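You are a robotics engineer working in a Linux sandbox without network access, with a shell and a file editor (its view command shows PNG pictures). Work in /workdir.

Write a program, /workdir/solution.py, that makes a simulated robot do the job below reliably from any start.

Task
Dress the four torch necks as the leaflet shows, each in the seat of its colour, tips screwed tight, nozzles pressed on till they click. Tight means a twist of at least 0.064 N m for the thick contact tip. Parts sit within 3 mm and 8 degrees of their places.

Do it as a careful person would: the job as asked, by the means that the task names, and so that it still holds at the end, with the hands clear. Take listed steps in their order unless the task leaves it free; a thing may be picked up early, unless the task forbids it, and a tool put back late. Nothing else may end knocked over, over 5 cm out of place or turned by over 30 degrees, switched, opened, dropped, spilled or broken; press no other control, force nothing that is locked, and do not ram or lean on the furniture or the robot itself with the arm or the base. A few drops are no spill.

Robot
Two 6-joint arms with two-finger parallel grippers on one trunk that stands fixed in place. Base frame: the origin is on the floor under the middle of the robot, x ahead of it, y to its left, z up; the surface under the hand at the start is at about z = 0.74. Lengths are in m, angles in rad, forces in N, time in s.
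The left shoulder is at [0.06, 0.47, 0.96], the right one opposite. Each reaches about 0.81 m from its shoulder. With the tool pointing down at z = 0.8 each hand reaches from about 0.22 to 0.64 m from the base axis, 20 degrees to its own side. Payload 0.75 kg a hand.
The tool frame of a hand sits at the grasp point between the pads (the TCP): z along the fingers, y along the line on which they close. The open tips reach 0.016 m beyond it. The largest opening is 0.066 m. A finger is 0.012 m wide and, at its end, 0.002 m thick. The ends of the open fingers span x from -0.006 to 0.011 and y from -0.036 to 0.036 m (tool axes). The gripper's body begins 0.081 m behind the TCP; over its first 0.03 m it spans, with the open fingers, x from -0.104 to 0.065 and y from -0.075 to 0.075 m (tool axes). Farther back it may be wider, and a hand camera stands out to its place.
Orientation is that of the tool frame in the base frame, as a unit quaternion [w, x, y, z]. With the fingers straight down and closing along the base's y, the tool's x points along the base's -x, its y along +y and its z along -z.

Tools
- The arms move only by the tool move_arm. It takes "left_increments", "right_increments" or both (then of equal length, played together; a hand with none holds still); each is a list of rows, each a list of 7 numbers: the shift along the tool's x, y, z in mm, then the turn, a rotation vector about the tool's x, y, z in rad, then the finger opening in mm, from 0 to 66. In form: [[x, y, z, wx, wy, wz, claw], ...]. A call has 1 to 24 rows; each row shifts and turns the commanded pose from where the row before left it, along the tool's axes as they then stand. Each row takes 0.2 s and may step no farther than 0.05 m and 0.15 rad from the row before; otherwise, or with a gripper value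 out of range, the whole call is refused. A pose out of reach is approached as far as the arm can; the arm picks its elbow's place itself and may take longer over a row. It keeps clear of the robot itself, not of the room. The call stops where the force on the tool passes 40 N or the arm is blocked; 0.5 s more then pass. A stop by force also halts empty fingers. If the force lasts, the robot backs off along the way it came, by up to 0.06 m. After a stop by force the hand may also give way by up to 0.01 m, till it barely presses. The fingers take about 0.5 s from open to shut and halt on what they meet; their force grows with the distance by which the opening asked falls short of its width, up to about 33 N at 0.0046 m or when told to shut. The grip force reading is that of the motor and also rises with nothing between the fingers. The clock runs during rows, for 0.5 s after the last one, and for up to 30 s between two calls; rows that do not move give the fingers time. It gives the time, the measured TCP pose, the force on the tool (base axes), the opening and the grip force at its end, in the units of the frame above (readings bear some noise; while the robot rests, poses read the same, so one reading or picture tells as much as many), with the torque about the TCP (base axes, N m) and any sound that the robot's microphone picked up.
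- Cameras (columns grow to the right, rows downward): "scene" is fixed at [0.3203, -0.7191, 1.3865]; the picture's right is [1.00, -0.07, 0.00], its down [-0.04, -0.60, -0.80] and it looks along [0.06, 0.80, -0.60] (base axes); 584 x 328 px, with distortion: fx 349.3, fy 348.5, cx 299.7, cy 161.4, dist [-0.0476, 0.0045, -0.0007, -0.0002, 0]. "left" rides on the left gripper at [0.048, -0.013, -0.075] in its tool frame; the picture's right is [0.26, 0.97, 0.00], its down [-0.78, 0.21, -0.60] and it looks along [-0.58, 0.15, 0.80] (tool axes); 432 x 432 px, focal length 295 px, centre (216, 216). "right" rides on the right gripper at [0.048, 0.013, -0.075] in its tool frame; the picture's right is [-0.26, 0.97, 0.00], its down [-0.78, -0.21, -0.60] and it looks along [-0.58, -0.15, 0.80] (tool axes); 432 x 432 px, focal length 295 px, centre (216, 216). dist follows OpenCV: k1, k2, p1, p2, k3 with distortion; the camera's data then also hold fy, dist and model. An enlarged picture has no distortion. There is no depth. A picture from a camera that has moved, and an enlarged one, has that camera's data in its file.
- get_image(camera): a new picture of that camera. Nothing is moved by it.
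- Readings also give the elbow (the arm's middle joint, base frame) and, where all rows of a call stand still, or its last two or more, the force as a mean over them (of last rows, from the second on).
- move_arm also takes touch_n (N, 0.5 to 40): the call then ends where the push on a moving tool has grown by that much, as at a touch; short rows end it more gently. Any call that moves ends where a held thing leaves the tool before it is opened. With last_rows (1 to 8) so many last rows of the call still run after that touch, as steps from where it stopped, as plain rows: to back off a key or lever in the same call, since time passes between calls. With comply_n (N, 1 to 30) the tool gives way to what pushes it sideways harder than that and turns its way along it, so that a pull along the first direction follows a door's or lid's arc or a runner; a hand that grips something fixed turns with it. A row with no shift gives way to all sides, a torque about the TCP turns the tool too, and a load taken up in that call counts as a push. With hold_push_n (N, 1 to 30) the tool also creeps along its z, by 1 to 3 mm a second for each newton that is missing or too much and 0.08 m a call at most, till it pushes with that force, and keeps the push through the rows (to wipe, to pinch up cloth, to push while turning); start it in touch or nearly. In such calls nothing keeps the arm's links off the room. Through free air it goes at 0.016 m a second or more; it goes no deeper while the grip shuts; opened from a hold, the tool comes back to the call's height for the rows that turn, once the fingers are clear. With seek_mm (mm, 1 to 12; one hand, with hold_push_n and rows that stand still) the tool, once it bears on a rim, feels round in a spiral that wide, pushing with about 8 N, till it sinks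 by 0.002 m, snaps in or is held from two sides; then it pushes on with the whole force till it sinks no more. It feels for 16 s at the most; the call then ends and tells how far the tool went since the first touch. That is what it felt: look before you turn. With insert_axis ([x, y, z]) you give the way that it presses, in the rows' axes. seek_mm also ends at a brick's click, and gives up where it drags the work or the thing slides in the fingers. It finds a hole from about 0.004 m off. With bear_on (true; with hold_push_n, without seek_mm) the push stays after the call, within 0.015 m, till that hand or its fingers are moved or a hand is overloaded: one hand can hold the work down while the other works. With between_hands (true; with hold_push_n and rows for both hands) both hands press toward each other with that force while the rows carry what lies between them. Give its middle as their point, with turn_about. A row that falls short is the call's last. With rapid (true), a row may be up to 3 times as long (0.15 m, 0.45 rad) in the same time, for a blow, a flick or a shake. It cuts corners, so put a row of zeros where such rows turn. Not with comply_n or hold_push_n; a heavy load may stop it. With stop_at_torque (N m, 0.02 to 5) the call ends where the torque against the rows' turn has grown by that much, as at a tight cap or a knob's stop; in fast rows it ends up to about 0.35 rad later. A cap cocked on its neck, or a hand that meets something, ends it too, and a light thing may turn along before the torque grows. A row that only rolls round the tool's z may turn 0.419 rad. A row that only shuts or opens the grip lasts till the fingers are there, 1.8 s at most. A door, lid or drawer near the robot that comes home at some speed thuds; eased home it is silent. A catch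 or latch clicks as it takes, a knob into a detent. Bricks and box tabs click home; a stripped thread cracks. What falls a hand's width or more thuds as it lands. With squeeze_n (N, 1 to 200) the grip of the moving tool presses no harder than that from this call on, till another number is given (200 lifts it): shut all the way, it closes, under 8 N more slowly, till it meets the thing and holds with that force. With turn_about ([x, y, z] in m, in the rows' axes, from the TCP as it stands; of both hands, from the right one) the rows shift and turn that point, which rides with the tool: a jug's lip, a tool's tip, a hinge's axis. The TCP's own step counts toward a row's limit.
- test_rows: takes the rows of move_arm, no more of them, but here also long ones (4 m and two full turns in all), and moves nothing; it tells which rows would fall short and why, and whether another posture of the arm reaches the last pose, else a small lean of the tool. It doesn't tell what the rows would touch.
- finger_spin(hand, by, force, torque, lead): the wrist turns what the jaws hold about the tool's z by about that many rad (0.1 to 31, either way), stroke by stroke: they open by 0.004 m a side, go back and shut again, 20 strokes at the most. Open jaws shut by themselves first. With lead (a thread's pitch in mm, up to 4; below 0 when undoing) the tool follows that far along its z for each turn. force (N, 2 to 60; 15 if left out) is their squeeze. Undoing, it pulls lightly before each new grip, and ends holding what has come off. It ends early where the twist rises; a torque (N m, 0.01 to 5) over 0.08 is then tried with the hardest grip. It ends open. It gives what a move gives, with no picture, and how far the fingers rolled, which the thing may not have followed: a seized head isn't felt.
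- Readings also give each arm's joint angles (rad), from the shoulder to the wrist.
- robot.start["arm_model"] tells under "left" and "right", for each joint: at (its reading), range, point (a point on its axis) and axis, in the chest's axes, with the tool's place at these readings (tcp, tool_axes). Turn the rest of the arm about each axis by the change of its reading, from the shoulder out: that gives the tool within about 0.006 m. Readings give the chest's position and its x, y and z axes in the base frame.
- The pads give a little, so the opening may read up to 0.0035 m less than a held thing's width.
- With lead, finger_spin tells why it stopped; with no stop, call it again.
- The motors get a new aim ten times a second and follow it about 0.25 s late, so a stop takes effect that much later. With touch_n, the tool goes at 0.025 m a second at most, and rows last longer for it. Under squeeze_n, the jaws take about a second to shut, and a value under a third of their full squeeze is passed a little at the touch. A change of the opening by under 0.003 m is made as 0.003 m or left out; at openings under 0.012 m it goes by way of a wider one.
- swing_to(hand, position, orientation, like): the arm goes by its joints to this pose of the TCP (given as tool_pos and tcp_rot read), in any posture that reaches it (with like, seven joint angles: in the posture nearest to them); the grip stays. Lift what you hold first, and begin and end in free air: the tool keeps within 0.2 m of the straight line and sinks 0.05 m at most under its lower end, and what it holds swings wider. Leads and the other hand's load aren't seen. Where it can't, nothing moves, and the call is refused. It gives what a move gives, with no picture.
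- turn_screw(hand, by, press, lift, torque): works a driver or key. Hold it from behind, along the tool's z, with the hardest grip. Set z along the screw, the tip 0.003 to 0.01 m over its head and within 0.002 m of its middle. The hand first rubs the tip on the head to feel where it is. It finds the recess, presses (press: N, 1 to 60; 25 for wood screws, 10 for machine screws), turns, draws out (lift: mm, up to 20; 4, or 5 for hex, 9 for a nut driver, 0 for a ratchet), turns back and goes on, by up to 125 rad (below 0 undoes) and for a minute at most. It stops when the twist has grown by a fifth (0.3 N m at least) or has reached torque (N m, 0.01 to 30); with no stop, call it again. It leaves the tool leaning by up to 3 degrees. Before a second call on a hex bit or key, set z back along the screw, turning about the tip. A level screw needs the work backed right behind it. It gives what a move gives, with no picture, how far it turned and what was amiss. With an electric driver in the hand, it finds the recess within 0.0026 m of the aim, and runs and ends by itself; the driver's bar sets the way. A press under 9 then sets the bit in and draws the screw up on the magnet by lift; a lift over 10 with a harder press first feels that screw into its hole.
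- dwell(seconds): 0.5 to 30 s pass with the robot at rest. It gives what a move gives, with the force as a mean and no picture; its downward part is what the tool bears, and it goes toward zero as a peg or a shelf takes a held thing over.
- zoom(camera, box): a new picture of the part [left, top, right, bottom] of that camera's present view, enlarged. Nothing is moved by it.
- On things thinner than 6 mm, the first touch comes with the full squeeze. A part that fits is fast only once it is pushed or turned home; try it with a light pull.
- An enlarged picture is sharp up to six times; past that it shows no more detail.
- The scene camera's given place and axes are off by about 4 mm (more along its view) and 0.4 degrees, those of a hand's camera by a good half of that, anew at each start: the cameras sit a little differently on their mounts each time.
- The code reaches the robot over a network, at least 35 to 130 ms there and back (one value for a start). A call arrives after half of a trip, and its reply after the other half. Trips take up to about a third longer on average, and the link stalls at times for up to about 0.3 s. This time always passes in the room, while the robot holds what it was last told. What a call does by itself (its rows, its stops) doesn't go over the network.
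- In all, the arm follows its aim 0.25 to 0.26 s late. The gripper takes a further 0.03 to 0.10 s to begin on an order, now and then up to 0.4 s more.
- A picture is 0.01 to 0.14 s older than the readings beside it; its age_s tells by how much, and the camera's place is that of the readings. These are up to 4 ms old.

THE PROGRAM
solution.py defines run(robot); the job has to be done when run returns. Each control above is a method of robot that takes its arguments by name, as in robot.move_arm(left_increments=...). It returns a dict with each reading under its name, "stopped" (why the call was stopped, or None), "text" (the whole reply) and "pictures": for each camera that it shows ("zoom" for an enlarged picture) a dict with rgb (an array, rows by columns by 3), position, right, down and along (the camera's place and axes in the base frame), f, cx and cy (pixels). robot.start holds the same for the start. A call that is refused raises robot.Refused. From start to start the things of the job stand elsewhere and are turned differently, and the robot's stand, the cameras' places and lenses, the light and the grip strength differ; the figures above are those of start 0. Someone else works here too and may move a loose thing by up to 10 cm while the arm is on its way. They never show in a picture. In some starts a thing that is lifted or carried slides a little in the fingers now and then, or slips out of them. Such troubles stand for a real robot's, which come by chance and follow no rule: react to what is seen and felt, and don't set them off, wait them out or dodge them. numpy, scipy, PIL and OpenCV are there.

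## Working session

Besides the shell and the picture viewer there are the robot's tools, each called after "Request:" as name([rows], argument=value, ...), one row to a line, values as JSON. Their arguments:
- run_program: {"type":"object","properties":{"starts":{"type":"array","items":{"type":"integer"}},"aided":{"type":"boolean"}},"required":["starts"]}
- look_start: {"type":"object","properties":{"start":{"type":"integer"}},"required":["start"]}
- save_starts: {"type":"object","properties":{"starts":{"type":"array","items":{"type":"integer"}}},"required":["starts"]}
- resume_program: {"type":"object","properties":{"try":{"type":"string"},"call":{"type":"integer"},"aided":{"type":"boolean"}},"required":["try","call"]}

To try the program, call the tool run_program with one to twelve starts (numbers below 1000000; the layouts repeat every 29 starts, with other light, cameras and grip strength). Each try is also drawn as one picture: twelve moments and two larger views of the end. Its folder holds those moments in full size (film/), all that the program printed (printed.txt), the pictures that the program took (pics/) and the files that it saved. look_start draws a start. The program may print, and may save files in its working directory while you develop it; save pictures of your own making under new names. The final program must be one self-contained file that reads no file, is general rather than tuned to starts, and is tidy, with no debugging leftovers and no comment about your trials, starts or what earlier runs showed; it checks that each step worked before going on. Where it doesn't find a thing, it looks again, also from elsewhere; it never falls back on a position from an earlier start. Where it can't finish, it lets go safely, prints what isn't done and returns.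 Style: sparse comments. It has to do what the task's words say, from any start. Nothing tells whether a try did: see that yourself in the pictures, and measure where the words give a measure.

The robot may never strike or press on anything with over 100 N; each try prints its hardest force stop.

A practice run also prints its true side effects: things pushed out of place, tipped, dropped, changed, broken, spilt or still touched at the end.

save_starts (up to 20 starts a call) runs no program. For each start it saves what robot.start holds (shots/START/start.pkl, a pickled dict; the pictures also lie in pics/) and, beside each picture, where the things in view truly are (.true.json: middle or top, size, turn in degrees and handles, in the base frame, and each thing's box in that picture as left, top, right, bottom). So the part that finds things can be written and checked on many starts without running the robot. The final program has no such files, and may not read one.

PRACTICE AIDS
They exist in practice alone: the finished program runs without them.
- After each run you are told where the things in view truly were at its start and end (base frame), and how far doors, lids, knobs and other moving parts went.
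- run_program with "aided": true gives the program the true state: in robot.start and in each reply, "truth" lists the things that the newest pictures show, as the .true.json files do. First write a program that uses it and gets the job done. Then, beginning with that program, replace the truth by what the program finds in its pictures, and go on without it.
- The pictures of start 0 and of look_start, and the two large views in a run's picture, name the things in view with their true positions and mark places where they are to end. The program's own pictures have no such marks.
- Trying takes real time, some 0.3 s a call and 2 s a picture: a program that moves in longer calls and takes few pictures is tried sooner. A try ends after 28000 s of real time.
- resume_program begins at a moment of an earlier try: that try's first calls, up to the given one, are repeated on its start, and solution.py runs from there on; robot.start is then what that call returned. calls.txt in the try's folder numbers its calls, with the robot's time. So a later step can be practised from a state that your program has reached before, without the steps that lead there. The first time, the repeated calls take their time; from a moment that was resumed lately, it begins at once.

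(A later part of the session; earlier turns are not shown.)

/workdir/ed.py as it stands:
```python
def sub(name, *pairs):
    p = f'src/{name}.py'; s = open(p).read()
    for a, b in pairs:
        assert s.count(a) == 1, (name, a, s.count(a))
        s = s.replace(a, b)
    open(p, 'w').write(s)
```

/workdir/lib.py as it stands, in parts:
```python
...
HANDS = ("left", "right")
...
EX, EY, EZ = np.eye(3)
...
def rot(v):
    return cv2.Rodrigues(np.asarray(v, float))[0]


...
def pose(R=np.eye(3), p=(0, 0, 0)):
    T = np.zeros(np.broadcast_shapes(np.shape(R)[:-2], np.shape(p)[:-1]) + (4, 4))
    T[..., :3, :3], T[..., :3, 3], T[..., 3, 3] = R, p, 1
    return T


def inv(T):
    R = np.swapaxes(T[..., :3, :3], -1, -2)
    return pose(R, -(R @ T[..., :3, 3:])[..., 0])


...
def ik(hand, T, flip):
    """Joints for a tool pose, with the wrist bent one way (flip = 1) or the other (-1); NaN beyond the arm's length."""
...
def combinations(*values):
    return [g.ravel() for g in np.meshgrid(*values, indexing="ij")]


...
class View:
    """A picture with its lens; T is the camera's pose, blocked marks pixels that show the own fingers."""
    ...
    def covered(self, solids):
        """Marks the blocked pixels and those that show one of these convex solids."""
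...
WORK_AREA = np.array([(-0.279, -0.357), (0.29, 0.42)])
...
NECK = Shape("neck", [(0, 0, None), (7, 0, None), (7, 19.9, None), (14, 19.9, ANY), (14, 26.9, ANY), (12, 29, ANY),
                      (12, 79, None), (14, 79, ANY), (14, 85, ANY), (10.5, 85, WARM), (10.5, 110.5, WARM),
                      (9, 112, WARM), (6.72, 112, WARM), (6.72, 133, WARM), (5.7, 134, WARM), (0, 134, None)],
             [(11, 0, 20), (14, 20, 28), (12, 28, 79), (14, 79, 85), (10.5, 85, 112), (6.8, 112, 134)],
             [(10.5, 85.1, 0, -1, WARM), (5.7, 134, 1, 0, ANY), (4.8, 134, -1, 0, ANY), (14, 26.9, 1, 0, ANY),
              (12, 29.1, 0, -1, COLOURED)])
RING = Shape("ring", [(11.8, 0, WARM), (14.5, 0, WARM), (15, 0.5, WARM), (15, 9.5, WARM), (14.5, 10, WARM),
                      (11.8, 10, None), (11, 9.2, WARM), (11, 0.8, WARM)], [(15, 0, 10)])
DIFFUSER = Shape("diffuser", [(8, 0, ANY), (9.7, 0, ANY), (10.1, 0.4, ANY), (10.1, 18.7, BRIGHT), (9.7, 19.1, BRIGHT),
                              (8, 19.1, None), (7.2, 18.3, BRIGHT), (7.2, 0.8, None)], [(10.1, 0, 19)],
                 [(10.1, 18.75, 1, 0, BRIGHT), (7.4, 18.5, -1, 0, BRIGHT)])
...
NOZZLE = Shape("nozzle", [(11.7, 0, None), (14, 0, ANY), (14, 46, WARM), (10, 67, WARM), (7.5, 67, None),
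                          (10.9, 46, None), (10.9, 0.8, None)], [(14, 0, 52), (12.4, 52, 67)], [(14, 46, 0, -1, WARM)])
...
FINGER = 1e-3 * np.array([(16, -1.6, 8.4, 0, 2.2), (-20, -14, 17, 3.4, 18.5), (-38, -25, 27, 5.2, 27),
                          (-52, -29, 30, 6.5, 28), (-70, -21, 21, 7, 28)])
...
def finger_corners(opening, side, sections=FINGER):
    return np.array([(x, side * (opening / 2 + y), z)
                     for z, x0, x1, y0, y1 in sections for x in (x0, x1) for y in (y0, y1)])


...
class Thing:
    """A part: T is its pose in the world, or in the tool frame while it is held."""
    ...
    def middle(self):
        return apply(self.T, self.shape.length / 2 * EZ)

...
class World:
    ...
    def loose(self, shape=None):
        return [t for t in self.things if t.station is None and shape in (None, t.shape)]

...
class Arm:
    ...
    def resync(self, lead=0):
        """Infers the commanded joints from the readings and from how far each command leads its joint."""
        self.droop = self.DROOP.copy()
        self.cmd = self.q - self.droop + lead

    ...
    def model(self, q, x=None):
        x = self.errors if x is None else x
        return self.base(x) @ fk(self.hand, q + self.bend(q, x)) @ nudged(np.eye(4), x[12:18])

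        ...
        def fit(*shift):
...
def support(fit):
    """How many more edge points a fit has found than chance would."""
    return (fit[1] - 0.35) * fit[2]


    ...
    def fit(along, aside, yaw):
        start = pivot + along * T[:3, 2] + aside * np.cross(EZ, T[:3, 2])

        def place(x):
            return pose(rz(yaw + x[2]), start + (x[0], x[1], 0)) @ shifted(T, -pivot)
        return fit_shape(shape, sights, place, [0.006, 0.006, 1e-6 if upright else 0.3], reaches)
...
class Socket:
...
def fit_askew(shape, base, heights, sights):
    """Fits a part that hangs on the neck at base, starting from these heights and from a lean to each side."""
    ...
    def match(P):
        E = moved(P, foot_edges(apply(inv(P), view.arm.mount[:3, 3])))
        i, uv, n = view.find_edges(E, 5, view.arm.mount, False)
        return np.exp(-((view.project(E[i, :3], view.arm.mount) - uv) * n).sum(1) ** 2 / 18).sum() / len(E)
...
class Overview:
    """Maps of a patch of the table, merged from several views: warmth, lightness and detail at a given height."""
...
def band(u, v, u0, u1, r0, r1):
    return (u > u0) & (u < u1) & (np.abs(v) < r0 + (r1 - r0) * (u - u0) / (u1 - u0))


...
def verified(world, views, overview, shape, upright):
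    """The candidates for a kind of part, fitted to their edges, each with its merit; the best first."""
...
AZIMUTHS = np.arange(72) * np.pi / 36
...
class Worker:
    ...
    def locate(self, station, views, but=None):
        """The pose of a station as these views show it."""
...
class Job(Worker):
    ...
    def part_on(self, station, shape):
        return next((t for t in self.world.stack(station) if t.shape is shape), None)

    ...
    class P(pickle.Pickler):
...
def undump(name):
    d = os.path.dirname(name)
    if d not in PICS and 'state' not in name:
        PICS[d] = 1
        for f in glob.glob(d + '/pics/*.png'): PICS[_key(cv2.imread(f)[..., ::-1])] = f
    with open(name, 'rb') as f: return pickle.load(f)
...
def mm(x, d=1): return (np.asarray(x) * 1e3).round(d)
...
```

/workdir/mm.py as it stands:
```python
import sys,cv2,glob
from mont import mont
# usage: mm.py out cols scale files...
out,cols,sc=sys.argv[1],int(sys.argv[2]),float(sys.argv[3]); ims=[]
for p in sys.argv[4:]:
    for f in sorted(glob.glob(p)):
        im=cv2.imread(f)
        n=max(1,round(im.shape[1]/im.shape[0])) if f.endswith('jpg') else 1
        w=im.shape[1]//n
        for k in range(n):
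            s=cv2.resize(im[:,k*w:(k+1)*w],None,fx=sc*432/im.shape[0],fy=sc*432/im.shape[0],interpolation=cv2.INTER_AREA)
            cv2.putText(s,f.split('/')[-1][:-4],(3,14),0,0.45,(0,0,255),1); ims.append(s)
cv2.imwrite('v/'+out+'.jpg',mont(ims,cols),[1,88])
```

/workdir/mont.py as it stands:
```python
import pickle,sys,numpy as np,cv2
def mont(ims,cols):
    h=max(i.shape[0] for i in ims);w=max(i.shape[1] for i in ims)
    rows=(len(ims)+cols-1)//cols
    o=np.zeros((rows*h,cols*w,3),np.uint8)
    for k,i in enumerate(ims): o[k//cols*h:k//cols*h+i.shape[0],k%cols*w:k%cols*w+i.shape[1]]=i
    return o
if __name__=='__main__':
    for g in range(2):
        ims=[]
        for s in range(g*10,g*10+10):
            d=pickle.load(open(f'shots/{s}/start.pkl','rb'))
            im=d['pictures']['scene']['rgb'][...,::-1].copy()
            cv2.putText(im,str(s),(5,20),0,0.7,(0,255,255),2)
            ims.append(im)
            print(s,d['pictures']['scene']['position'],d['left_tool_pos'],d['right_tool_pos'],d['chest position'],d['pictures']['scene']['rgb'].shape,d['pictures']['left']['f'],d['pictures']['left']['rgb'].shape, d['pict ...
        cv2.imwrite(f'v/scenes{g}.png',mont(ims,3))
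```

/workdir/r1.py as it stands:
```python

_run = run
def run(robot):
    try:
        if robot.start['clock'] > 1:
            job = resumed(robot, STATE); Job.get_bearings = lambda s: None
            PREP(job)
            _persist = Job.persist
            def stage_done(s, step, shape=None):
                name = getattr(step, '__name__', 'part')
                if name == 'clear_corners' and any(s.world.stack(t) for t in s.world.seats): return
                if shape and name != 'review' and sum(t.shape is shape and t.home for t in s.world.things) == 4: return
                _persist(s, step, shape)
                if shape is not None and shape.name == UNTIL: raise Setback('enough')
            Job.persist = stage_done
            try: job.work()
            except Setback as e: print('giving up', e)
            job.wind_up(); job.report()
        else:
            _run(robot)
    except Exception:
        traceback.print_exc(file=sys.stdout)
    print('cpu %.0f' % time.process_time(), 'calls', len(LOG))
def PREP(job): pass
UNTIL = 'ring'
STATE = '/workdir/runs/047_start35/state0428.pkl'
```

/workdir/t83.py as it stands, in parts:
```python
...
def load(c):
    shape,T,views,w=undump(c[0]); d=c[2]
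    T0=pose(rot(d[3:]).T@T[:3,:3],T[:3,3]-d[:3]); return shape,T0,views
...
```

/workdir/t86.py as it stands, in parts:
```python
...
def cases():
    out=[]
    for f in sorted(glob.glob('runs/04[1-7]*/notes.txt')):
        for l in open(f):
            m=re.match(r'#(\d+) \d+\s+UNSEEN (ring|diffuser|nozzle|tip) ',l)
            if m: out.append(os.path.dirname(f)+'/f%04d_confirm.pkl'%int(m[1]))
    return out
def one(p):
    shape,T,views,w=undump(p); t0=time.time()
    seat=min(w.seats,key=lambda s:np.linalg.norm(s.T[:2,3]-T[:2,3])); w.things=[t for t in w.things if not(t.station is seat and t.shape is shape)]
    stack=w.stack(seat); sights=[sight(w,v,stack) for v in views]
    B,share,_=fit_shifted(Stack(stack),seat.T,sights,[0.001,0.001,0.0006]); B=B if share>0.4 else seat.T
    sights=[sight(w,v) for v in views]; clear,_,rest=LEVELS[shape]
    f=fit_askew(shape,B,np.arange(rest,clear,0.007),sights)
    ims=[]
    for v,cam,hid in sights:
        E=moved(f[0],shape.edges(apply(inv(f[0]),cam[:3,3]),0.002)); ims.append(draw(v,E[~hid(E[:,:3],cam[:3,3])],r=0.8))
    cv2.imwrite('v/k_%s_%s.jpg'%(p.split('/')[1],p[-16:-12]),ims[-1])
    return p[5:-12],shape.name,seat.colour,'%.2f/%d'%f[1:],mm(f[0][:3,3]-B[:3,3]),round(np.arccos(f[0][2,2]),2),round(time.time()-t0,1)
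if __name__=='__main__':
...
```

Request:
resume_program(try="047_start35", call=428)

```text
start 35: the program ran to its end; ended at 792 s after 73 calls; force stops 0; side effects: none; picture: runs/049_start35/film.png
truly, at the start (base frame, m): white torch neck middle [0.5, 0.365, 0.811], turned -70.0 degrees; insulator ring middle [0.295, 0.425, 0.745], turned 98.0 degrees; gas diffuser middle [0.525, -0.117, 0.749], turned -36.0 degrees; blue torch neck middle [0.36, 0.365, 0.811], turned -125.0 degrees; insulator ring middle [0.45, 0.468, 0.745], turned 46.0 degrees; gas diffuser middle [0.404, -0.174, 0.749], turned 138.0 degrees; red torch neck middle [0.57, 0.365, 0.811], turned -30.0 degrees; insulator ring middle [0.617, 0.08, 0.745], turned -116.0 degrees; gas diffuser middle [0.358, -0.111, 0.749], turned 173.0 degrees; green torch neck middle [0.43, 0.365, 0.811], turned -90.0 degrees; insulator ring middle [0.366, 0.016, 0.745], turned 165.0 degrees; gas diffuser middle [0.599, 0.029, 0.749], turned 113.0 degrees; thick contact tip middle [0.427, 0.008, 0.746], turned 140.0 degrees; wide gas nozzle middle [0.464, 0.043, 0.754], turned -90.0 degrees; thick contact tip middle [0.633, -0.056, 0.746], turned 73.0 degrees; wide gas nozzle middle [0.482, -0.083, 0.754], turned -99.0 degrees
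truly, at the end (base frame, m): white torch neck middle [0.525, 0.228, 0.819], turned -90.0 degrees; insulator ring middle [0.525, 0.229, 0.842], turned 165.0 degrees; gas diffuser middle [0.525, -0.117, 0.749], turned -36.0 degrees; blue torch neck middle [0.525, 0.156, 0.819], turned -90.0 degrees; insulator ring middle [0.525, 0.012, 0.842], turned 26.0 degrees; gas diffuser middle [0.404, -0.174, 0.749], turned 138.0 degrees; red torch neck middle [0.525, 0.084, 0.819], turned -90.0 degrees; insulator ring middle [0.525, 0.085, 0.842], turned 25.0 degrees; gas diffuser middle [0.358, -0.111, 0.749], turned 173.0 degrees; green torch neck middle [0.525, 0.012, 0.819], turned 90.0 degrees; insulator ring middle [0.525, 0.156, 0.842], turned -170.0 degrees; gas diffuser middle [0.329, 0.05, 0.749], turned 109.0 degrees; thick contact tip middle [0.427, 0.008, 0.746], turned 140.0 degrees; wide gas nozzle middle [0.353, 0.237, 0.754], turned -90.0 degrees; thick contact tip middle [0.351, -0.176, 0.746], turned -63.0 degrees; wide gas nozzle middle [0.482, -0.083, 0.754], turned -99.0 degrees
giving up enough
Not done: the diffuser on the white seat, the diffuser on the blue seat, the diffuser on the red seat, the diffuser on the green seat, the tip on the white seat, the tip on the blue seat, the tip on the red seat, the tip on the green seat, the nozzle on the white seat, the nozzle on the blue seat, the nozzle on the red seat, the nozzle on the green seat
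cpu 4 calls 501
```

```bash
cd /workdir && cut -c1-170 runs/049_start35/notes.txt | head -30; grep -h "^#4\(29\|30\|31\) " runs/047_start35/moves.txt runs/049_start35/moves.txt | cut -c1-220
```

```text
#428 696 SETDOWN ring
#429 696   hand ring 0.95/147 [ -0.6   0.3   4.8  -2.2 -10.6   0.8] 
#438 708   sink [-0.6 -0.5 -1.5] F [-2.7, 1.8, 4.2] op 0.028
#438 708   letgo [-194.   28.  740.] err [-0.6 -0.5 -1.5] op 0.028 clicks 0
#441 712   table ring 0.76/178 [-0.1  0.4  0. ]
#441 712 TAKE ring [-194.   28.  745.] left cost 0.0 tilt 20 az -100 op 37 skew 0.0 q [-43  30 113 -33  30  86]
#443 714   table ring 0.80/177 [0.1 0.1 0. ]
#450 724   width 28.0
#451 724   hand ring 0.93/143 [-0.2  0.3  1.6 -0.1 -9.8  0. ] 
#451 724 PUT ring the white seat left az 70 q [-28  29  90   1  41   2]
#455 728   hand ring 0.98/298 [ 1.3 -0.2  1.4  3.2  8.5 -1.1] 
#455 728   locate target 0.86/315 [ 0.3  0.1 -0.1]
#463 737   sink [ 0.3  0.3 -5.9] F [-1.4, 1.2, 2.5] op 0.028
#465 740   letgo [  0. 108. 837.] err [0.6 0.9 0.6] op 0.028 clicks 0
#469 743   locate target 0.79/310 [0.  0.2 0.4]
#469 743   confirm ring 0.94/202 proud 0.3 home True
#469 743 TAKE ring [-75. 348. 745.] left cost 0.0 tilt 50 az 0 op 37 skew 0.0 q [ -1  31 144   1 -45  -1]
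#471 749   table ring 0.97/127 [-0.3  0.1 -0. ]
#483 763   width 28.0
#484 763   hand ring 0.97/99 [  2.9   0.2   2.1  -2.8 -14.7   3.3] 
#484 763 PUT ring the green seat left az 340 q [-53  44  74  58  28 -76]
#489 773   hand ring 0.97/198 [ 0.2 -0.  -0.3 -0.4  4.3  0.5] 
#489 773   locate target 0.82/315 [0.6 0.3 0.4]
#494 780   sink [-0.3  0.1 -3.3] F [-2.0, 1.0, 2.0] op 0.028
#496 782   letgo [   0. -108.  837.] err [0.1 1.2 1.2] op 0.028 clicks 0
#500 786   locate target 0.86/302 [-0.4  0.3  0.7]
#500 786   confirm ring 0.99/184 proud 0.02 home True
#500 786 !! SETBACK enough < stage_done work run <module> _run_code
#500 786 RECOVER
#430 701.3 l n20 p [ -4.7 110.6 923. ] q [-27.9  23.3  86.3   0.4  51.6   2.5] F [-0.5, 0.2, 0.1] M [0.02, -0.01, 0.01] op 0.0 22.7  stopped in row 19 (left hand): the held thing left the tool; the commanded pose is now 
#431 702.5 l n2 p [ -4.7 110.6 923. ] q [-27.9  23.3  86.3   0.4  51.6   2.5] F [-1.8, -0.6, 0.2] M [0.03, -0.03, 0.01] op 0.012 0.0 {'squeeze_n': 200} 
#430 699.4 l n12 p [-198.8   31.7  799.8] q [-41.8  29.  104.4 -23.6  50.5 104.5] F [-4.0, 3.9, 1.4] M [-0.07, -0.07, 0.01] op 0.028 32.2  
#431 701.0 l n5 p [-190.9   28.8  772.9] q [-41.5  32.7 104.4 -25.7  45.3 108.4] F [-1.3, 0.7, 1.4] M [-0.03, -0.06, -0.02] op 0.028 32.1  
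```

```bash
cd /workdir && python - <<'E'
s=open('r1.py').read()
s=s.replace("if name == 'clear_corners' and","if name == '<lambda>' or name == 'clear_corners' and")
s=s.replace("def PREP(job): pass","def PREP(job):\n    job.trouble = 'x'; job.busy.resync(); job.busy.cmd = job.busy.q")
open('r1.py','w').write(s)
E
./mk r1.py
```

```text
(no output)
```

Request:
resume_program(try="047_start35", call=430)

```text
start 35: the program ran to its end; ended at 1040 s after 226 calls; force stops 0; side effects: none; picture: runs/050_start35/film.png
truly, at the start (base frame, m): white torch neck middle [0.5, 0.365, 0.811], turned -70.0 degrees; insulator ring middle [0.295, 0.425, 0.745], turned 98.0 degrees; gas diffuser middle [0.525, -0.117, 0.749], turned -36.0 degrees; blue torch neck middle [0.36, 0.365, 0.811], turned -125.0 degrees; insulator ring middle [0.45, 0.468, 0.745], turned 46.0 degrees; gas diffuser middle [0.404, -0.174, 0.749], turned 138.0 degrees; red torch neck middle [0.57, 0.365, 0.811], turned -30.0 degrees; insulator ring middle [0.617, 0.08, 0.745], turned -116.0 degrees; gas diffuser middle [0.358, -0.111, 0.749], turned 173.0 degrees; green torch neck middle [0.43, 0.365, 0.811], turned -90.0 degrees; insulator ring middle [0.366, 0.016, 0.745], turned 165.0 degrees; gas diffuser middle [0.599, 0.029, 0.749], turned 113.0 degrees; thick contact tip middle [0.427, 0.008, 0.746], turned 140.0 degrees; wide gas nozzle middle [0.464, 0.043, 0.754], turned -90.0 degrees; thick contact tip middle [0.633, -0.056, 0.746], turned 73.0 degrees; wide gas nozzle middle [0.482, -0.083, 0.754], turned -99.0 degrees
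truly, at the end (base frame, m): white torch neck middle [0.525, 0.228, 0.819], turned -90.0 degrees; insulator ring middle [0.525, 0.228, 0.842], turned 177.0 degrees; gas diffuser middle [0.525, -0.117, 0.749], turned -36.0 degrees; blue torch neck middle [0.525, 0.156, 0.819], turned -90.0 degrees; insulator ring middle [0.525, 0.012, 0.842], turned 136.0 degrees; gas diffuser middle [0.404, -0.174, 0.749], turned 138.0 degrees; red torch neck middle [0.525, 0.084, 0.819], turned -90.0 degrees; insulator ring middle [0.525, 0.085, 0.842], turned 25.0 degrees; gas diffuser middle [0.358, -0.111, 0.749], turned 173.0 degrees; green torch neck middle [0.525, 0.012, 0.819], turned 90.0 degrees; insulator ring middle [0.525, 0.156, 0.842], turned -170.0 degrees; gas diffuser middle [0.329, 0.05, 0.749], turned 109.0 degrees; thick contact tip middle [0.427, 0.008, 0.746], turned 140.0 degrees; wide gas nozzle middle [0.353, 0.237, 0.754], turned -90.0 degrees; thick contact tip middle [0.351, -0.176, 0.746], turned -63.0 degrees; wide gas nozzle middle [0.482, -0.083, 0.754], turned -99.0 degrees
setback: the hand has met something
setback: a ring is missing
giving up enough
Not done: the diffuser on the white seat, the diffuser on the blue seat, the diffuser on the red seat, the diffuser on the green seat, the tip on the white seat, the tip on the blue seat, the tip on the red seat, the tip on the green seat, the nozzle on the white seat, the nozzle on the blue seat, the nozzle on the red seat, the nozzle on the green seat
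cpu 53 calls 654
```

```bash
cd /workdir && cut -c1-170 runs/050_start35/notes.txt | head -42; n=$(grep "met something" runs/050_start35/notes.txt | head -1 | cut -d' ' -f1 | tr -d '#'); awk -v n=$n '{k=substr($1,2)+0} k>=n-8 && k<=n+3' runs/050_start35/moves.txt | cut -c1-200
```

```text
#428 701 RECOVER
#446 733   locate target 0.73/289 [ 0.9 -0.1 -0.4]
#446 733   UNSEEN ring 0.43/113 proud 0.0 home False
#449 736   locate target 0.87/278 [ 1.  -0.1 -0.4]
#449 736   UNSEEN ring 0.27/143 proud 0.0 home False
#482 788   locate target 0.57/289 [ 0.2  0.9 -0.4]
#482 788   UNSEEN ring 0.47/141 proud 0.0 home False
#485 791   locate target 0.76/283 [0.  1.1 0.4]
#485 791   UNSEEN ring 0.33/156 proud 0.0 home False
#488 794   locate target 0.72/600 [ 0.4  0.  -0.1]
#488 794   askew ring 0.50/290 [ -4.4  -1.4 122.2]
#491 798   locate target 0.90/610 [-0.2  0.1  0.3]
#491 798   askew ring 0.48/224 [  6.7   2.5 118.1]
#494 803   locate target 0.88/548 [0.2 0.5 0.1]
#494 803   askew ring 0.70/146 [  6.6  -1.4 117.4]
#497 808   locate target 0.85/544 [-0.8  0.6  0.7]
#497 808   askew ring 0.41/169 [  1.    1.8 121.7]
#497 808 SURVEY [('r', -75, 348), ('n', 75, -261), ('n', -156, -181), ('n', -172, 116), ('n', -43, -202), ('d', -121, -294), ('d', -166, -231), ('d', 0, -236), ('d', -197
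#497 808 TAKE ring [-75. 348. 745.] left cost 0.0 tilt 20 az -140 op 37 skew 0.0 q [  5  38  97 -11  62 152]
#500 819   table ring 0.93/178 [-0.5 -0.   0. ]
#511 832   width 28.5
#512 832   hand ring 0.99/144 [-1.9  0.4  3.  -7.2 -5.5  2.6] 
#512 832 PUT ring the white seat left az 110 q [-28  28  91   0  40   3]
#516 838   hand ring 0.88/282 [ 0.5 -0.3 -1.   8.5 17.9 -3.1] 
#516 838   locate target 0.59/348 [0.1 0.2 0. ]
#519 842 !! SETBACK the hand has met something < follow home_in sink enter put
#519 842   sink [ 7.6 -5.3 22.1] F [-2.4, 0.6, 8.9] op 0.028
#519 842 RECOVER
#521 844   hand ring 0.91/96 [  1.    0.2  -2.3  -1.5 387.1   0.9] 
#521 844 PUT ring the white seat left az 25 q [-13  48  66 -40  81 114]
#525 850   hand ring 0.78/170 [ 0.5 -0.1 -1.   1.7  1.6 -1.6] 
#525 850   locate target 0.47/337 [-0.5 -0.3  0.5]
#527 853   sink [-0.7  0.6 -5.9] F [-4.1, 1.5, 0.8] op 0.028
#532 858   letgo [  0. 108. 837.] err [ 0.4 -2.3 10.6] op 0.028 clicks 0
#536 862   locate target 0.64/294 [-0.5  0.3  0.6]
#536 862   confirm ring 0.74/180 proud 10.0 home False
#536 862 PRESS ring the white seat
#538 867   refit ring 0.62/106 [-0.1  0.3  0.1]
#550 882   letgo [  0. 108. 837.] err [ 2.7 -0.6 10.5] op 0.0285 clicks 0
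#554 885   locate target 0.72/309 [ 0.2 -0.4 -0.8]
#554 885   confirm ring 0.70/152 proud -0.39 home True
#554 885 !! SETBACK a ring is missing < fetch next_part persist stage_done work
#511 832.1 l n4 p [-74.1 348.1 802.2] q [  4.5  32.9  96.6  -9.9  67.2 150.4] F [5.5, 1.4, -3.1] M [-0.05, -0.12, -0.06] op 0.0285 32.5  
#513 836.8 l n20 p [ -2.3 113.1 915.7] q [-27.5  24.   86.7   0.4  50.5   2.8] F [-6.0, 4.4, 0.7] M [-0.06, 0.01, -0.02] op 0.028 30.7  
#514 838.0 l n3 p [ -2.1 106.3 918.9] q [-28.1  23.6  87.    0.   49.2   2.2] F [7.6, -2.8, -0.8] M [0.04, 0.06, -0.06] op 0.028 30.6  
#517 840.3 l n5 p [  3.7 105.4 911.9] q [-28.1  23.6  89.4   0.6  43.6   2.2] F [-1.5, -0.9, 17.4] M [-0.02, 0.28, 0.07] op 0.028 30.9  
#518 841.4 l n3 p [  5.6 104.6 909.1] q [-28.   24.   89.3   0.4  43.    2.2] F [-3.9, 1.8, 24.3] M [0.02, 0.18, 0.06] op 0.0283 31.5  
#519 842.4 l n2 p [  5.3 104.2 907.9] q [-28.1  24.1  89.3   0.4  42.9   2.1] F [-2.4, 0.6, 8.9] M [0.04, 0.06, 0.07] op 0.028 30.9  
#520 843.9 l n5 p [  0.2 106.8 934. ] q [-28.1  22.4  86.1   0.7  50.2   2.1] F [-0.3, 0.1, -3.6] M [-0.06, -0.08, 0.02] op 0.028 30.5  
#522 848.4 l n19 p [  2.4 115.7 913.8] q [-12.9  43.3  62.  -39.4  87.6 107.7] F [-4.5, 1.4, 0.3] M [0.06, 0.03, 0.0] op 0.028 31.2  
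```

```bash
cd /workdir && python mm.py a 2 1.0 runs/050_start35/f0488_askew.jpg runs/050_start35/f0494_askew.jpg runs/050_start35/f0446_confirm.jpg runs/050_start35/f0482_confirm.jpg; ls -la v/a.jpg
```

```text
-rw-r--r-- 1 agent agent 224509 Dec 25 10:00 v/a.jpg
```

View /workdir/v/a.jpg

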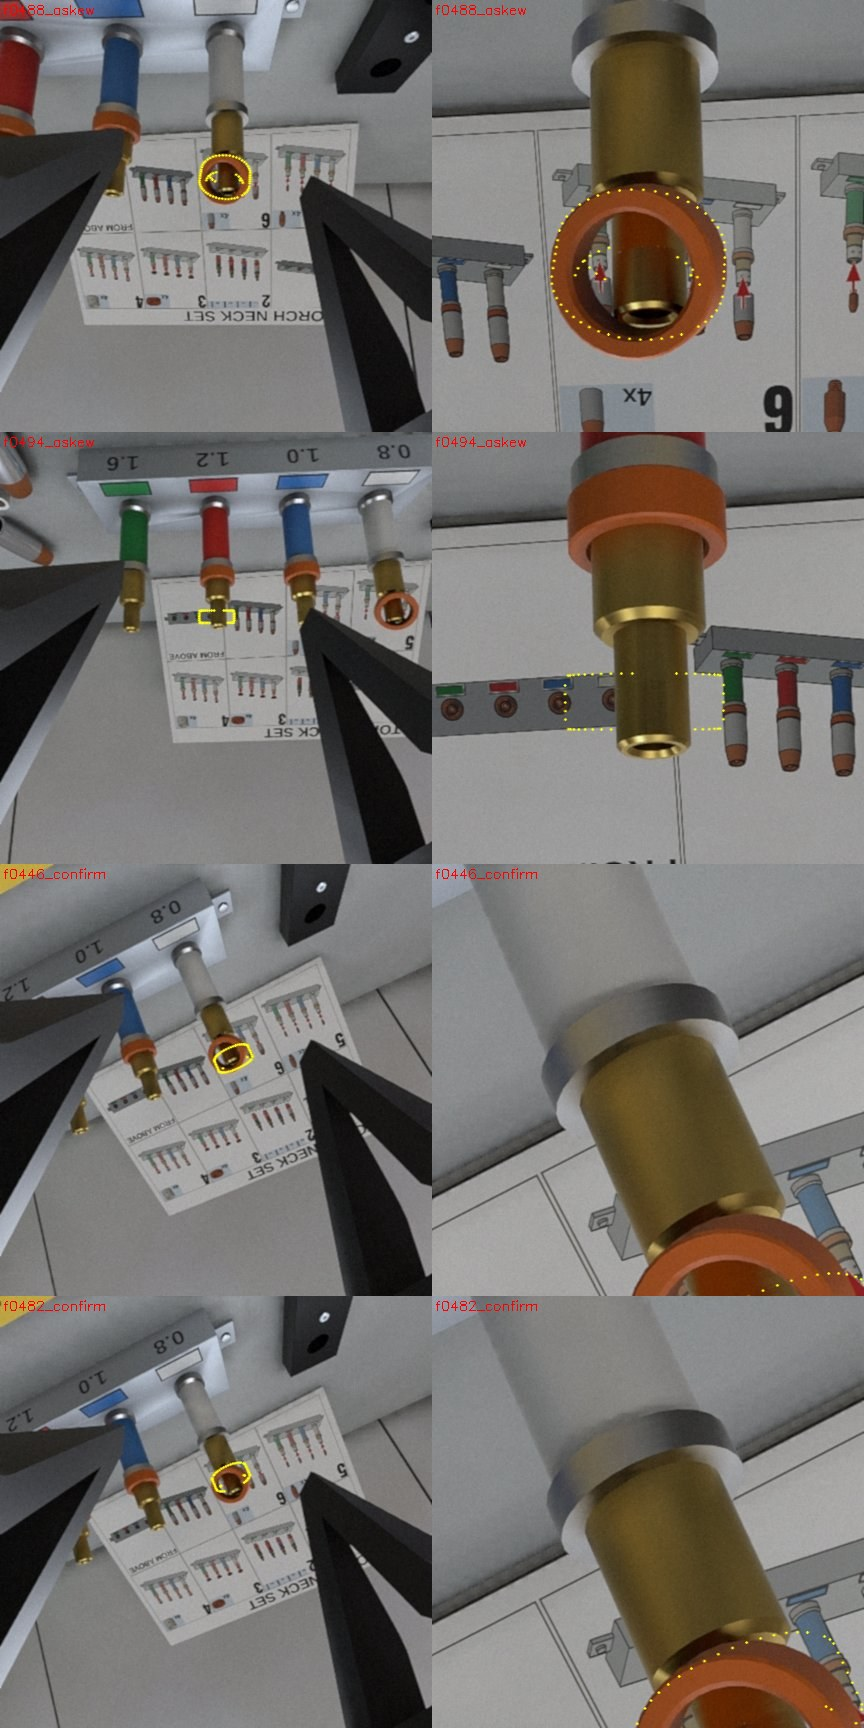

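```bash
cd /workdir && python - <<'E'
from ed import sub
sub('parts',
('''            return base @ pose(rot(x[3] * EX + x[4] * EY), x[:3] + height * EZ)
''','''            return base @ pose(rot(x[3] * EX + x[4] * EY), x[:3] + (height + 0.005) * EZ) @ pose(p=-0.005 * EZ)
'''),
('''[0.004] * 3 + [0.3] * 2, (4, 2, 1, 0.5), start=start)
    return max(map(fit, *combinations(heights, (0.1, 0.35), range(6))), key=support)''',
'''[0.005] * 3 + [0.6] * 2, (4, 2, 1, 0.5), start=start)
    return max(map(fit, *combinations(heights, (0.1, 0.4, 0.9), range(6))), key=support)'''))
sub('plan',('turns = AZIMUTHS[::2] if abs(P[2, 2]) > 0.8 else','turns = AZIMUTHS[::2] if abs(P[2, 2]) > 0.3 else'))
E
./mk r1.py; sed -i "s#runs/04\[1-7\]\*/notes#runs/0[45][1-70]*35/notes#; s#UNSEEN (ring|diffuser|nozzle|tip) #(UNSEEN|askew) ring #; s#'/f%04d_confirm.pkl'%int(m\[1\])#'/f%04d_%s.pkl'%(int(m[1]),'askew' if m[2]=='askew' else 'confirm')#; s#p\[-16:-12\]#p.split('/')[2][1:5]#" t86.py
sed -i "s#w.things=\[t for t in w.things if not(t.station is seat and t.shape is shape)\]#w.things=[t for t in w.things if not(t.station is seat and t.shape is shape and 'askew' not in p)]#; s#round(time.time()-t0,1)#round(support(f)),round(time.time()-t0,1)#" t86.py; python t86.py
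```

```text
29
047_start35/f0448 ring white 0.98/160 [  0.3  -0.8 106.4] 0.38 101 4.9
047_start35/f0451 ring green 0.80/65 [ 7.   5.9 98.2] 1.6 29 4.6
047_start35/f0484 ring white 0.94/141 [ -0.1  -0.2 106.9] 0.38 83 5.1
047_start35/f0487 ring green 0.69/55 [ 4.2  5.6 95.5] 1.48 19 4.5
047_start35/f0591 ring green 0.67/54 [ 5.9  5.7 98.5] 1.62 17 4.2
047_start35/f0626 ring green 0.70/60 [ 7.2  3.7 96.9] 1.49 21 4.8
047_start35/f0643 ring green 0.78/54 [-1.8 -8.3 97.9] 1.56 23 4.5
047_start35/f0678 ring green 0.75/56 [ 4.9  5.7 96.2] 1.52 22 4.7
047_start35/f0696 ring green 0.79/71 [-1.7 -9.7 99.4] 1.58 31 4.5
047_start35/f0729 ring green 0.79/75 [-4.4 -8.2 96.9] 1.56 33 4.7
047_start35/f0747 ring green 0.58/170 [ -0.5   2.2 120.7] 0.49 40 4.4
047_start35/f0781 ring green 0.51/87 [  6.    2.3 110.6] 0.32 14 4.4
047_start35/f0798 ring green 0.73/82 [ 1.1 -9.9 96.6] 1.56 31 4.3
047_start35/f0832 ring green 0.47/182 [-6.1  3.  88.4] 0.07 22 4.6
047_start35/f0850 ring green 0.62/76 [ 8.8  2.7 98.5] 1.58 20 4.5
047_start35/f0884 ring green 0.69/42 [ 5.3  4.6 98.2] 1.61 14 4.5
047_start35/f0903 ring green 0.87/46 [-1.2 -8.4 98.9] 1.56 24 4.3
047_start35/f0936 ring green 0.81/69 [ 1.6 -9.9 96.1] 1.54 32 4.5
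050_start35/f0446 ring white 0.91/173 [  0.8  -0.8 123.9] 1.05 96 4.4
050_start35/f0449 ring green 0.67/58 [-4.  -6.9 99.7] 1.46 19 4.5
050_start35/f0482 ring white 0.79/180 [ -1.3  -1.  124.7] 1.05 79 4.6
050_start35/f0485 ring green 0.49/69 [-0.9 -4.1 94.5] 1.36 10 4.2
050_start35/f04 ring white 0.98/308 [ -0.8  -0.5 124.9] 1.11 193 4.5
050_start35/f04 ring blue 0.49/216 [  7.    2.6 117.9] 0.26 29 4.3
050_start35/f04 ring red 0.68/176 [  6.5  -1.3 117.2] 0.35 58 4.2
050_start35/f04 ring green 0.63/52 [-1.6 -7.1 96.4] 1.47 15 4.2
050_start35/f0571 ring green 0.52/137 [ -1.2   3.8 118.5] 0.3 23 4.0
050_start35/f0604 ring green 0.77/60 [ -2.   -9.1 100.2] 1.61 25 4.0
050_start35/f06 ring white 0.83/156 [ 1.   0.2 94.6] 0.02 74 4.3
```

```bash
cd /workdir && python - <<'E'
from ed import sub
sub('job',
('''                T, share, count = fit_askew(shape, self.locate(seat, views), heights, sights)
                if share > 0.72 and share * count > 60:
                    self.world.things.append(Thing(shape, T))
''','''                fit = fit_askew(shape, self.locate(seat, views), heights, sights)
                if fit[1] > 0.75 and support(fit) > 65:
                    self.world.things.append(Thing(shape, fit[0]))
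'''))
E
./mk r1.py
```

```text
(no output)
```

Request:
resume_program(try="047_start35", call=430)

```text
start 35: the program ran to its end; ended at 766 s after 50 calls; force stops 0; side effects: none; picture: runs/051_start35/film.png
truly, at the start (base frame, m): white torch neck middle [0.5, 0.365, 0.811], turned -70.0 degrees; insulator ring middle [0.295, 0.425, 0.745], turned 98.0 degrees; gas diffuser middle [0.525, -0.117, 0.749], turned -36.0 degrees; blue torch neck middle [0.36, 0.365, 0.811], turned -125.0 degrees; insulator ring middle [0.45, 0.468, 0.745], turned 46.0 degrees; gas diffuser middle [0.404, -0.174, 0.749], turned 138.0 degrees; red torch neck middle [0.57, 0.365, 0.811], turned -30.0 degrees; insulator ring middle [0.617, 0.08, 0.745], turned -116.0 degrees; gas diffuser middle [0.358, -0.111, 0.749], turned 173.0 degrees; green torch neck middle [0.43, 0.365, 0.811], turned -90.0 degrees; insulator ring middle [0.366, 0.016, 0.745], turned 165.0 degrees; gas diffuser middle [0.599, 0.029, 0.749], turned 113.0 degrees; thick contact tip middle [0.427, 0.008, 0.746], turned 140.0 degrees; wide gas nozzle middle [0.464, 0.043, 0.754], turned -90.0 degrees; thick contact tip middle [0.633, -0.056, 0.746], turned 73.0 degrees; wide gas nozzle middle [0.482, -0.083, 0.754], turned -99.0 degrees
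truly, at the end (base frame, m): white torch neck middle [0.525, 0.228, 0.819], turned -90.0 degrees; insulator ring middle [0.525, 0.228, 0.842], turned -163.0 degrees; gas diffuser middle [0.525, -0.117, 0.749], turned -36.0 degrees; blue torch neck middle [0.525, 0.156, 0.819], turned -90.0 degrees; insulator ring middle [0.525, 0.012, 0.842], turned 19.0 degrees; gas diffuser middle [0.404, -0.174, 0.749], turned 138.0 degrees; red torch neck middle [0.525, 0.084, 0.819], turned -90.0 degrees; insulator ring middle [0.525, 0.085, 0.842], turned 25.0 degrees; gas diffuser middle [0.358, -0.111, 0.749], turned 173.0 degrees; green torch neck middle [0.525, 0.012, 0.819], turned 90.0 degrees; insulator ring middle [0.525, 0.156, 0.842], turned -170.0 degrees; gas diffuser middle [0.329, 0.05, 0.749], turned 109.0 degrees; thick contact tip middle [0.427, 0.008, 0.746], turned 140.0 degrees; wide gas nozzle middle [0.353, 0.237, 0.754], turned -90.0 degrees; thick contact tip middle [0.351, -0.176, 0.746], turned -63.0 degrees; wide gas nozzle middle [0.482, -0.083, 0.754], turned -99.0 degrees
giving up enough
Not done: the diffuser on the white seat, the diffuser on the blue seat, the diffuser on the red seat, the diffuser on the green seat, the tip on the white seat, the tip on the blue seat, the tip on the red seat, the tip on the green seat, the nozzle on the white seat, the nozzle on the blue seat, the nozzle on the red seat, the nozzle on the green seat
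cpu 3 calls 478
```

```bash
cd /workdir && cut -c1-150 runs/051_start35/notes.txt | sed -n '9,40p'
```

```text
#448 720   confirm ring 0.94/196 proud -0.47 home True
#448 720 TAKE ring [-75. 348. 745.] left cost 0.0 tilt 50 az 0 op 37 skew 0.0 q [ -1  31 144   1 -45  -1]
#450 726   table ring 0.98/121 [-0.6  0.2 -0. ]
#461 740   width 28.0
#462 740   hand ring 0.93/86 [ -2.5   0.3   0.9  -5.8 -18.1   6.8] 
#462 740 PUT ring the green seat left az 345 q [-54  46  72  59  33 -81]
#467 750   hand ring 0.95/178 [ 1.6 -0.2  1.2  8.5  6.6 -9.9] 
#467 750   locate target 0.98/213 [ 0.7  0.2 -0. ]
#471 755   sink [-1.2  1.5 -7.9] F [-3.8, 4.9, 1.1] op 0.028
#473 757   letgo [   0. -108.  837.] err [-0.1  2.3  1.6] op 0.028 clicks 0
#477 760   locate target 0.87/299 [-0.6  0.3  0.7]
#477 760   confirm ring 0.99/178 proud 0.13 home True
#477 760 !! SETBACK enough < stage_done work run <module> _run_code
#477 760 RECOVER
```

```bash
cd /workdir && sed -n '429,436p' runs/050_start35/calls.txt; head -8 runs/051_start35/notes.txt | cut -c1-150
```

```text
429 696.3 s get_image
430 701.0 s move_arm
431 702.6 s move_arm
432 705.3 s move_arm
433 705.4 s get_image
434 708.0 s move_arm
435 708.0 s get_image
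436 710.4 s move_arm
#428 701 RECOVER
#430 702   hand ring 0.96/147 [-0.2  0.2  4.2  2.6  4.9 -1. ] 
#430 702 PUT ring the white seat left az 100 q [-28  28  92   1  40   2]
#434 705   hand ring 0.97/292 [ 0.2 -0.1 -0.3 -2.6  4.7  1. ] 
#434 705   locate target 0.90/325 [ 0.2 -0.1 -0.1]
#442 714   sink [-0.4  0.9 -7.8] F [-3.7, 1.6, 1.5] op 0.028
#444 717   letgo [  0. 108. 837.] err [1.9 0.1 1. ] op 0.028 clicks 0
#448 720   locate target 0.78/309 [0.  0.1 0.3]
```

Request:
resume_program(try="050_start35", call=434)

```text
start 35: the program ran to its end; ended at 1757 s after 545 calls; force stops 0; side effects: none; picture: runs/052_start35/film.png
truly, at the start (base frame, m): white torch neck middle [0.5, 0.365, 0.811], turned -70.0 degrees; insulator ring middle [0.295, 0.425, 0.745], turned 98.0 degrees; gas diffuser middle [0.525, -0.117, 0.749], turned -36.0 degrees; blue torch neck middle [0.36, 0.365, 0.811], turned -125.0 degrees; insulator ring middle [0.45, 0.468, 0.745], turned 46.0 degrees; gas diffuser middle [0.404, -0.174, 0.749], turned 138.0 degrees; red torch neck middle [0.57, 0.365, 0.811], turned -30.0 degrees; insulator ring middle [0.617, 0.08, 0.745], turned -116.0 degrees; gas diffuser middle [0.358, -0.111, 0.749], turned 173.0 degrees; green torch neck middle [0.43, 0.365, 0.811], turned -90.0 degrees; insulator ring middle [0.366, 0.016, 0.745], turned 165.0 degrees; gas diffuser middle [0.599, 0.029, 0.749], turned 113.0 degrees; thick contact tip middle [0.427, 0.008, 0.746], turned 140.0 degrees; wide gas nozzle middle [0.464, 0.043, 0.754], turned -90.0 degrees; thick contact tip middle [0.633, -0.056, 0.746], turned 73.0 degrees; wide gas nozzle middle [0.482, -0.083, 0.754], turned -99.0 degrees
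truly, at the end (base frame, m): white torch neck middle [0.525, 0.228, 0.819], turned -90.0 degrees; insulator ring middle [0.401, 0.247, 0.755], turned 152.0 degrees; gas diffuser middle [0.525, -0.117, 0.749], turned -36.0 degrees; blue torch neck middle [0.525, 0.156, 0.819], turned -90.0 degrees; insulator ring middle [0.525, 0.229, 0.842], turned -68.0 degrees; gas diffuser middle [0.404, -0.174, 0.749], turned 138.0 degrees; red torch neck middle [0.525, 0.084, 0.819], turned -90.0 degrees; insulator ring middle [0.525, 0.085, 0.842], turned 25.0 degrees; gas diffuser middle [0.358, -0.111, 0.749], turned 173.0 degrees; green torch neck middle [0.525, 0.012, 0.819], turned 90.0 degrees; insulator ring middle [0.525, 0.156, 0.842], turned -170.0 degrees; gas diffuser middle [0.329, 0.05, 0.749], turned 109.0 degrees; thick contact tip middle [0.427, 0.008, 0.746], turned 140.0 degrees; wide gas nozzle middle [0.353, 0.237, 0.754], turned -90.0 degrees; thick contact tip middle [0.351, -0.176, 0.746], turned -63.0 degrees; wide gas nozzle middle [0.482, -0.083, 0.754], turned -99.0 degrees
setback: the ring has slipped
setback: a ring is missing
setback: the ring is not where it was seen
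setback: a ring is missing
setback: a ring is missing
setback: the ring is not where it was seen
setback: a ring is missing
setback: a ring is missing
setback: a ring is missing
giving up a ring is missing
Not done: the ring on the green seat, the diffuser on the white seat, the diffuser on the blue seat, the diffuser on the red seat, the diffuser on the green seat, the tip on the white seat, the tip on the blue seat, the tip on the red seat, the tip on the green seat, the nozzle on the white seat, the nozzle on the blue seat, the nozzle on the red seat, the nozzle on the green seat
cpu 243 calls 973
```

```bash
cd /workdir && grep -v "locate\|UNSEEN" runs/052_start35/notes.txt | cut -c1-150 | head -48; ls runs/052_start35 | grep -c jpg
```

```text
#428 708 RECOVER
#429 708   hand ring 0.00/176 [0. 0. 0. 0. 0. 0.] 
#429 708 PUT ring the white seat left az 100 q [-28  29  91   1  40   2]
#430 713 !! SETBACK the ring has slipped < send follow travel put next_part
#430 713 RECOVER
#490 812   askew ring 0.84/50 [ 6.5  7.  98.7]
#493 818   askew ring 1.00/29 [ 0.5 -0.4 84.7]
#496 824   askew ring 1.00/37 [ 0.6 -0.1 84.7]
#499 830   askew ring 0.47/117 [  1.5   6.6 100. ]
#499 830 SURVEY [('r', -75, 348), ('n', -172, 116), ('n', 75, -261), ('n', -156, -181), ('n', -43, -202), ('d', -166, -231), ('d', 0, -236), ('d', -12
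#499 830 TAKE ring [-75. 348. 745.] left cost 0.0 tilt 30 az 110 op 37 skew 0.0 q [ -14   39   99   30   62 -142]
#502 843   table ring 0.90/163 [-0.8  0.4  0. ]
#511 854   width 28.8
#512 854   hand ring 1.00/127 [-0.7  0.3  0.9  1.4 -5.3 -0.8] 
#512 854 PUT ring the white seat left az 255 q [-36  28  96  34  37 -63]
#516 860   hand ring 0.96/254 [ 0.3 -0.2 -1.  -0.8  8.6  0.5] 
#524 869   sink [-1.5  0.6 -5.7] F [-3.8, 2.5, 1.0] op 0.0283
#526 872   letgo [  0. 108. 837.] err [-0.2  0.8  0.8] op 0.0283 clicks 0
#530 874   confirm ring 0.95/152 proud 0.21 home True
#530 874 !! SETBACK a ring is missing < fetch next_part persist stage_done work
#530 874 RECOVER
#583 966   askew ring 0.58/226 [ -0.1   0.1 121.7]
#586 974   askew ring 0.95/135 [ 0.5 -0.9 84.4]
#586 974 SURVEY [('n', 75, -261), ('n', -172, 116), ('n', -156, -181), ('n', -43, -202), ('d', -166, -231), ('d', 0, -236), ('d', -197, -70), ('d', -1
#586 974 TAKE ring [ -0.  35. 842.] left cost 0.0 tilt 40 az 10 op 37 skew 0.0 q [-46  36  86  51  44 -89]
#589 986   table ring 0.00/0 [0.8 1.5 0. ]
#589 986 !! SETBACK the ring is not where it was seen < lose refit reach_for take fetch
#589 986   width 28.8
#589 986 RECOVER
#642 1080   askew ring 0.68/196 [-2.6 -0.4 86.6]
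#645 1086   askew ring 0.56/119 [ 2.6 -0.1 84. ]
#648 1092   askew ring 0.81/62 [ 1.3  0.2 84.2]
#651 1098   askew ring 0.46/218 [ -7.5   5.  122.9]
#651 1098 SURVEY [('n', -156, -181), ('n', -172, 116), ('n', -43, -202), ('n', 75, -261), ('d', -166, -231), ('d', 0, -236), ('d', -121, -294), ('d', 
#651 1098 !! SETBACK a ring is missing < fetch next_part persist stage_done work
#651 1098 RECOVER
#706 1206   askew ring 1.00/36 [-0.9 -0.2 85.2]
#709 1212   askew ring 1.00/46 [ 1.4  0.6 84.4]
#712 1218   askew ring 1.00/29 [-1.4 -1.6 85.4]
#715 1225   askew ring 0.87/54 [ 4.4 -8.  98.5]
#715 1225 SURVEY [('n', 75, -261), ('n', -156, -181), ('n', -172, 116), ('n', -43, -202), ('d', -166, -231), ('d', -121, -294), ('d', 0, -236), ('d', 
#715 1225 !! SETBACK a ring is missing < fetch next_part persist stage_done work
#715 1225 RECOVER
#772 1333   askew ring 0.92/119 [ 1.2  0.8 84.3]
#772 1333 SURVEY [('n', -156, -181), ('n', 75, -261), ('n', -172, 116), ('n', -43, -202), ('d', 0, -236), ('d', -197, -70), ('d', -121, -294), ('d', -
#772 1333 TAKE ring [  1. 109. 842.] left cost 0.0 tilt 30 az 11 op 37 skew 0.0 q [-36  29  94  36  40 -69]
#775 1346   table ring 0.00/6 [0. 0. 0.]
#775 1346 !! SETBACK the ring is not where it was seen < lose refit reach_for take fetch
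99
```

```bash
cd /workdir && python - <<'E'
from ed import sub
sub('find',
('''    if shape is RING:
        return 0.009,''','''    if shape is RING and upright:
        return 0.009,'''),
('''    if shape is DIFFUSER and upright:
''','''    if shape is RING:
        return 0.018, [(0, 1.2, band(u, v, -6, 6, 14, 14)), (0, -1, (r > 23) & (r < 28))]
    if shape is DIFFUSER and upright:
'''),
('''FALLEN = ((NECK, False), (NOZZLE, True), (DIFFUSER, False))''','''FALLEN = ((NECK, False), (NOZZLE, True), (DIFFUSER, False), (RING, False))'''))
sub('job',
('''                if fit[1] > 0.75 and support(fit) > 65:
                    self.world.things.append(Thing(shape, fit[0]))
''','''                known = self.part_on(seat, shape) and np.linalg.norm((fit[0] - thing.T)[:3, 3]) < 0.006
                if fit[1] > 0.75 and support(fit) > 65 and not known:
                    self.world.things.append(Thing(shape, fit[0]))
'''))
E
./mk r1.py; cat > t87.py <<'E'
exec(open('t82.py').read().split("if __name__")[0])
R='runs/052_start35'; st=sorted(glob.glob(R+'/state*.pkl')); print([s[-8:-4] for s in st])
j=undump(st[2]); w=j.world; loose=w.loose()
print(open(R+'/calls.txt').read().count('\n'), len(glob.glob(R+'/pics/*.json')))
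E
python t87.py; ls runs/052_start35/pics | head -5; grep -c "get_image\|zoom" runs/052_start35/calls.txt; head -3 runs/052_start35/calls.txt; head -3 runs/052_start35/moves.txt | cut -c1-100
```

```text
1001_left.json
1001_left.png
1003_left.json
1003_left.png
1005_left.json
359
1 2.5 s move_arm
2 6.8 s move_arm
3 9.4 s move_arm
#430 712.7 l n19 p [  3.3 107.7 921.1] q [-28.2  24.1  85.9   1.9  49.5   1. ] F [7.2, -2.5, -0.3] M
#431 713.8 l n2 p [  2.8 107.5 920.9] q [-28.3  24.1  85.9   2.   49.6   1.1] F [5.1, -3.2, -2.6] M 
#432 716.2 l n9 p [-143.8  266.2  981.2] q [-19.7   7.7  97.4   8.9  91.4  34. ] F [6.3, -3.3, 0.5] Traceback (most recent call last):
  File "/workdir/t87.py", line 1, in <module>
    exec(open('t82.py').read().split("if __name__")[0])
    ~~~~^^^^^^^^^^^^^^^^^^^^^^^^^^^^^^^^^^^^^^^^^^^^^^^
  File "<string>", line 2
    exec(open('t81.py').read().split("
                                     ^
SyntaxError: unterminated string literal (detected at line 2)
```

```bash
cd /workdir && cat > rb.py <<'E'
import json,glob,re,os,time
exec(open('off.py').read())
def mrows(p):
    out=[]
    for l in open(p):
        m=re.match(r'#(\d+) [\d.]+ ([lr]) n\d+ p \[.*?\] q \[(.*?)\].* op ([\d.]+)',l)
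        if m: out.append(dict(n=int(m[1]),h=dict(l='left',r='right')[m[2]],q=np.radians(np.array(m[3].split(),float)),op=float(m[4])))
    return out
def rebuild(R,job,a,b):
    """wide views between the program's calls a and b"""
    M=mrows(R+'/moves.txt'); V=[]
    calls={int(l.split()[0]):l.split()[3] for l in open(R+'/calls.txt') if l.split()[0].isdigit() and len(l.split())>3}
    files=sorted([f for f in glob.glob(R+'/pics/*.json') if not os.path.basename(f).startswith('000')],key=lambda f:int(os.path.basename(f).split('_')[0]))
    ns=[n for n,c in sorted(calls.items()) if c in('get_image','zoom')][-len(files):]
    off=max(n for n,c in calls.items() if c=='move_arm')-M[-1]['n']
    for n,f in zip(ns,files):
        hand=os.path.basename(f).split('_',1)[1][:-5]; n-=off
        if hand not in HANDS or not a<=n<=b: continue
        arm=job.arms[hand=='right']; pic=json.load(open(f)); pic['rgb']=cv2.imread(f[:-4]+'png')[...,::-1]
        v=View(pic); last=[r for r in M if r['n']<n and r['h']==hand][-1]
        v.q=ik(arm.hand,v.given@inv(arm.given_mount),np.sign(last['q'][4])); v.opening=last['op']; v.arm=arm; v.T=arm.mount
        v.blocked=v.covered([finger_corners(v.opening,s,FINGER[:4]) for s in (-1,1)]); v.T=arm.model(v.q)@arm.mount; v.call=n; V.append(v)
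    return V
E
cat > t87.py <<'E'
exec(open('rb.py').read())
R='runs/052_start35'; st=sorted(glob.glob(R+'/state*.pkl')); print([s[-8:-4] for s in st])
j=undump(R+'/state0586.pkl'); w=j.world
for a,b in ((431,445),(531,545),(531,580),(590,604),(652,666)):
    V=rebuild(R,j,a,b); keep=w.things; w.things=[t for t in keep if t.shape is not RING or t.station]
    ov=Overview(w,V,WORK_AREA)
    for up in (True,False):
        print(len(V),up,[(round(float(m),2),*mm(t.middle[:2],0).astype(int).tolist()) for m,t in verified(w,V,ov,RING,up)][:5])
E
python t87.py
```

```text
['0428', '0499', '0511', '0530', '0586', '0651', '0715', '0772', '0838', '0906', '0970']
6 True [(1.68, -75, 348)]
6 False [(1.72, -123, 126), (1.46, -171, -294), (1.45, -229, 75), (1.18, -91, -105), (1.12, -69, 347)]
6 True []
6 False [(1.75, -124, 126), (1.56, -173, -291), (1.44, -227, 71), (1.4, -105, -100), (0.9, -184, -25)]
22 True []
22 False [(1.62, -124, 126), (1.09, -172, -295), (1.06, -229, 74), (1.05, -100, -106), (1.03, -187, -28)]
6 True []
6 False [(1.81, -125, 127), (1.41, -172, -290), (1.4, -100, -112), (1.38, -186, -22), (1.09, -228, 73)]
6 True []
6 False [(1.69, -124, 126), (1.46, -173, -291), (1.18, -97, -108), (1.12, -186, -25), (1.02, -229, 74)]
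```

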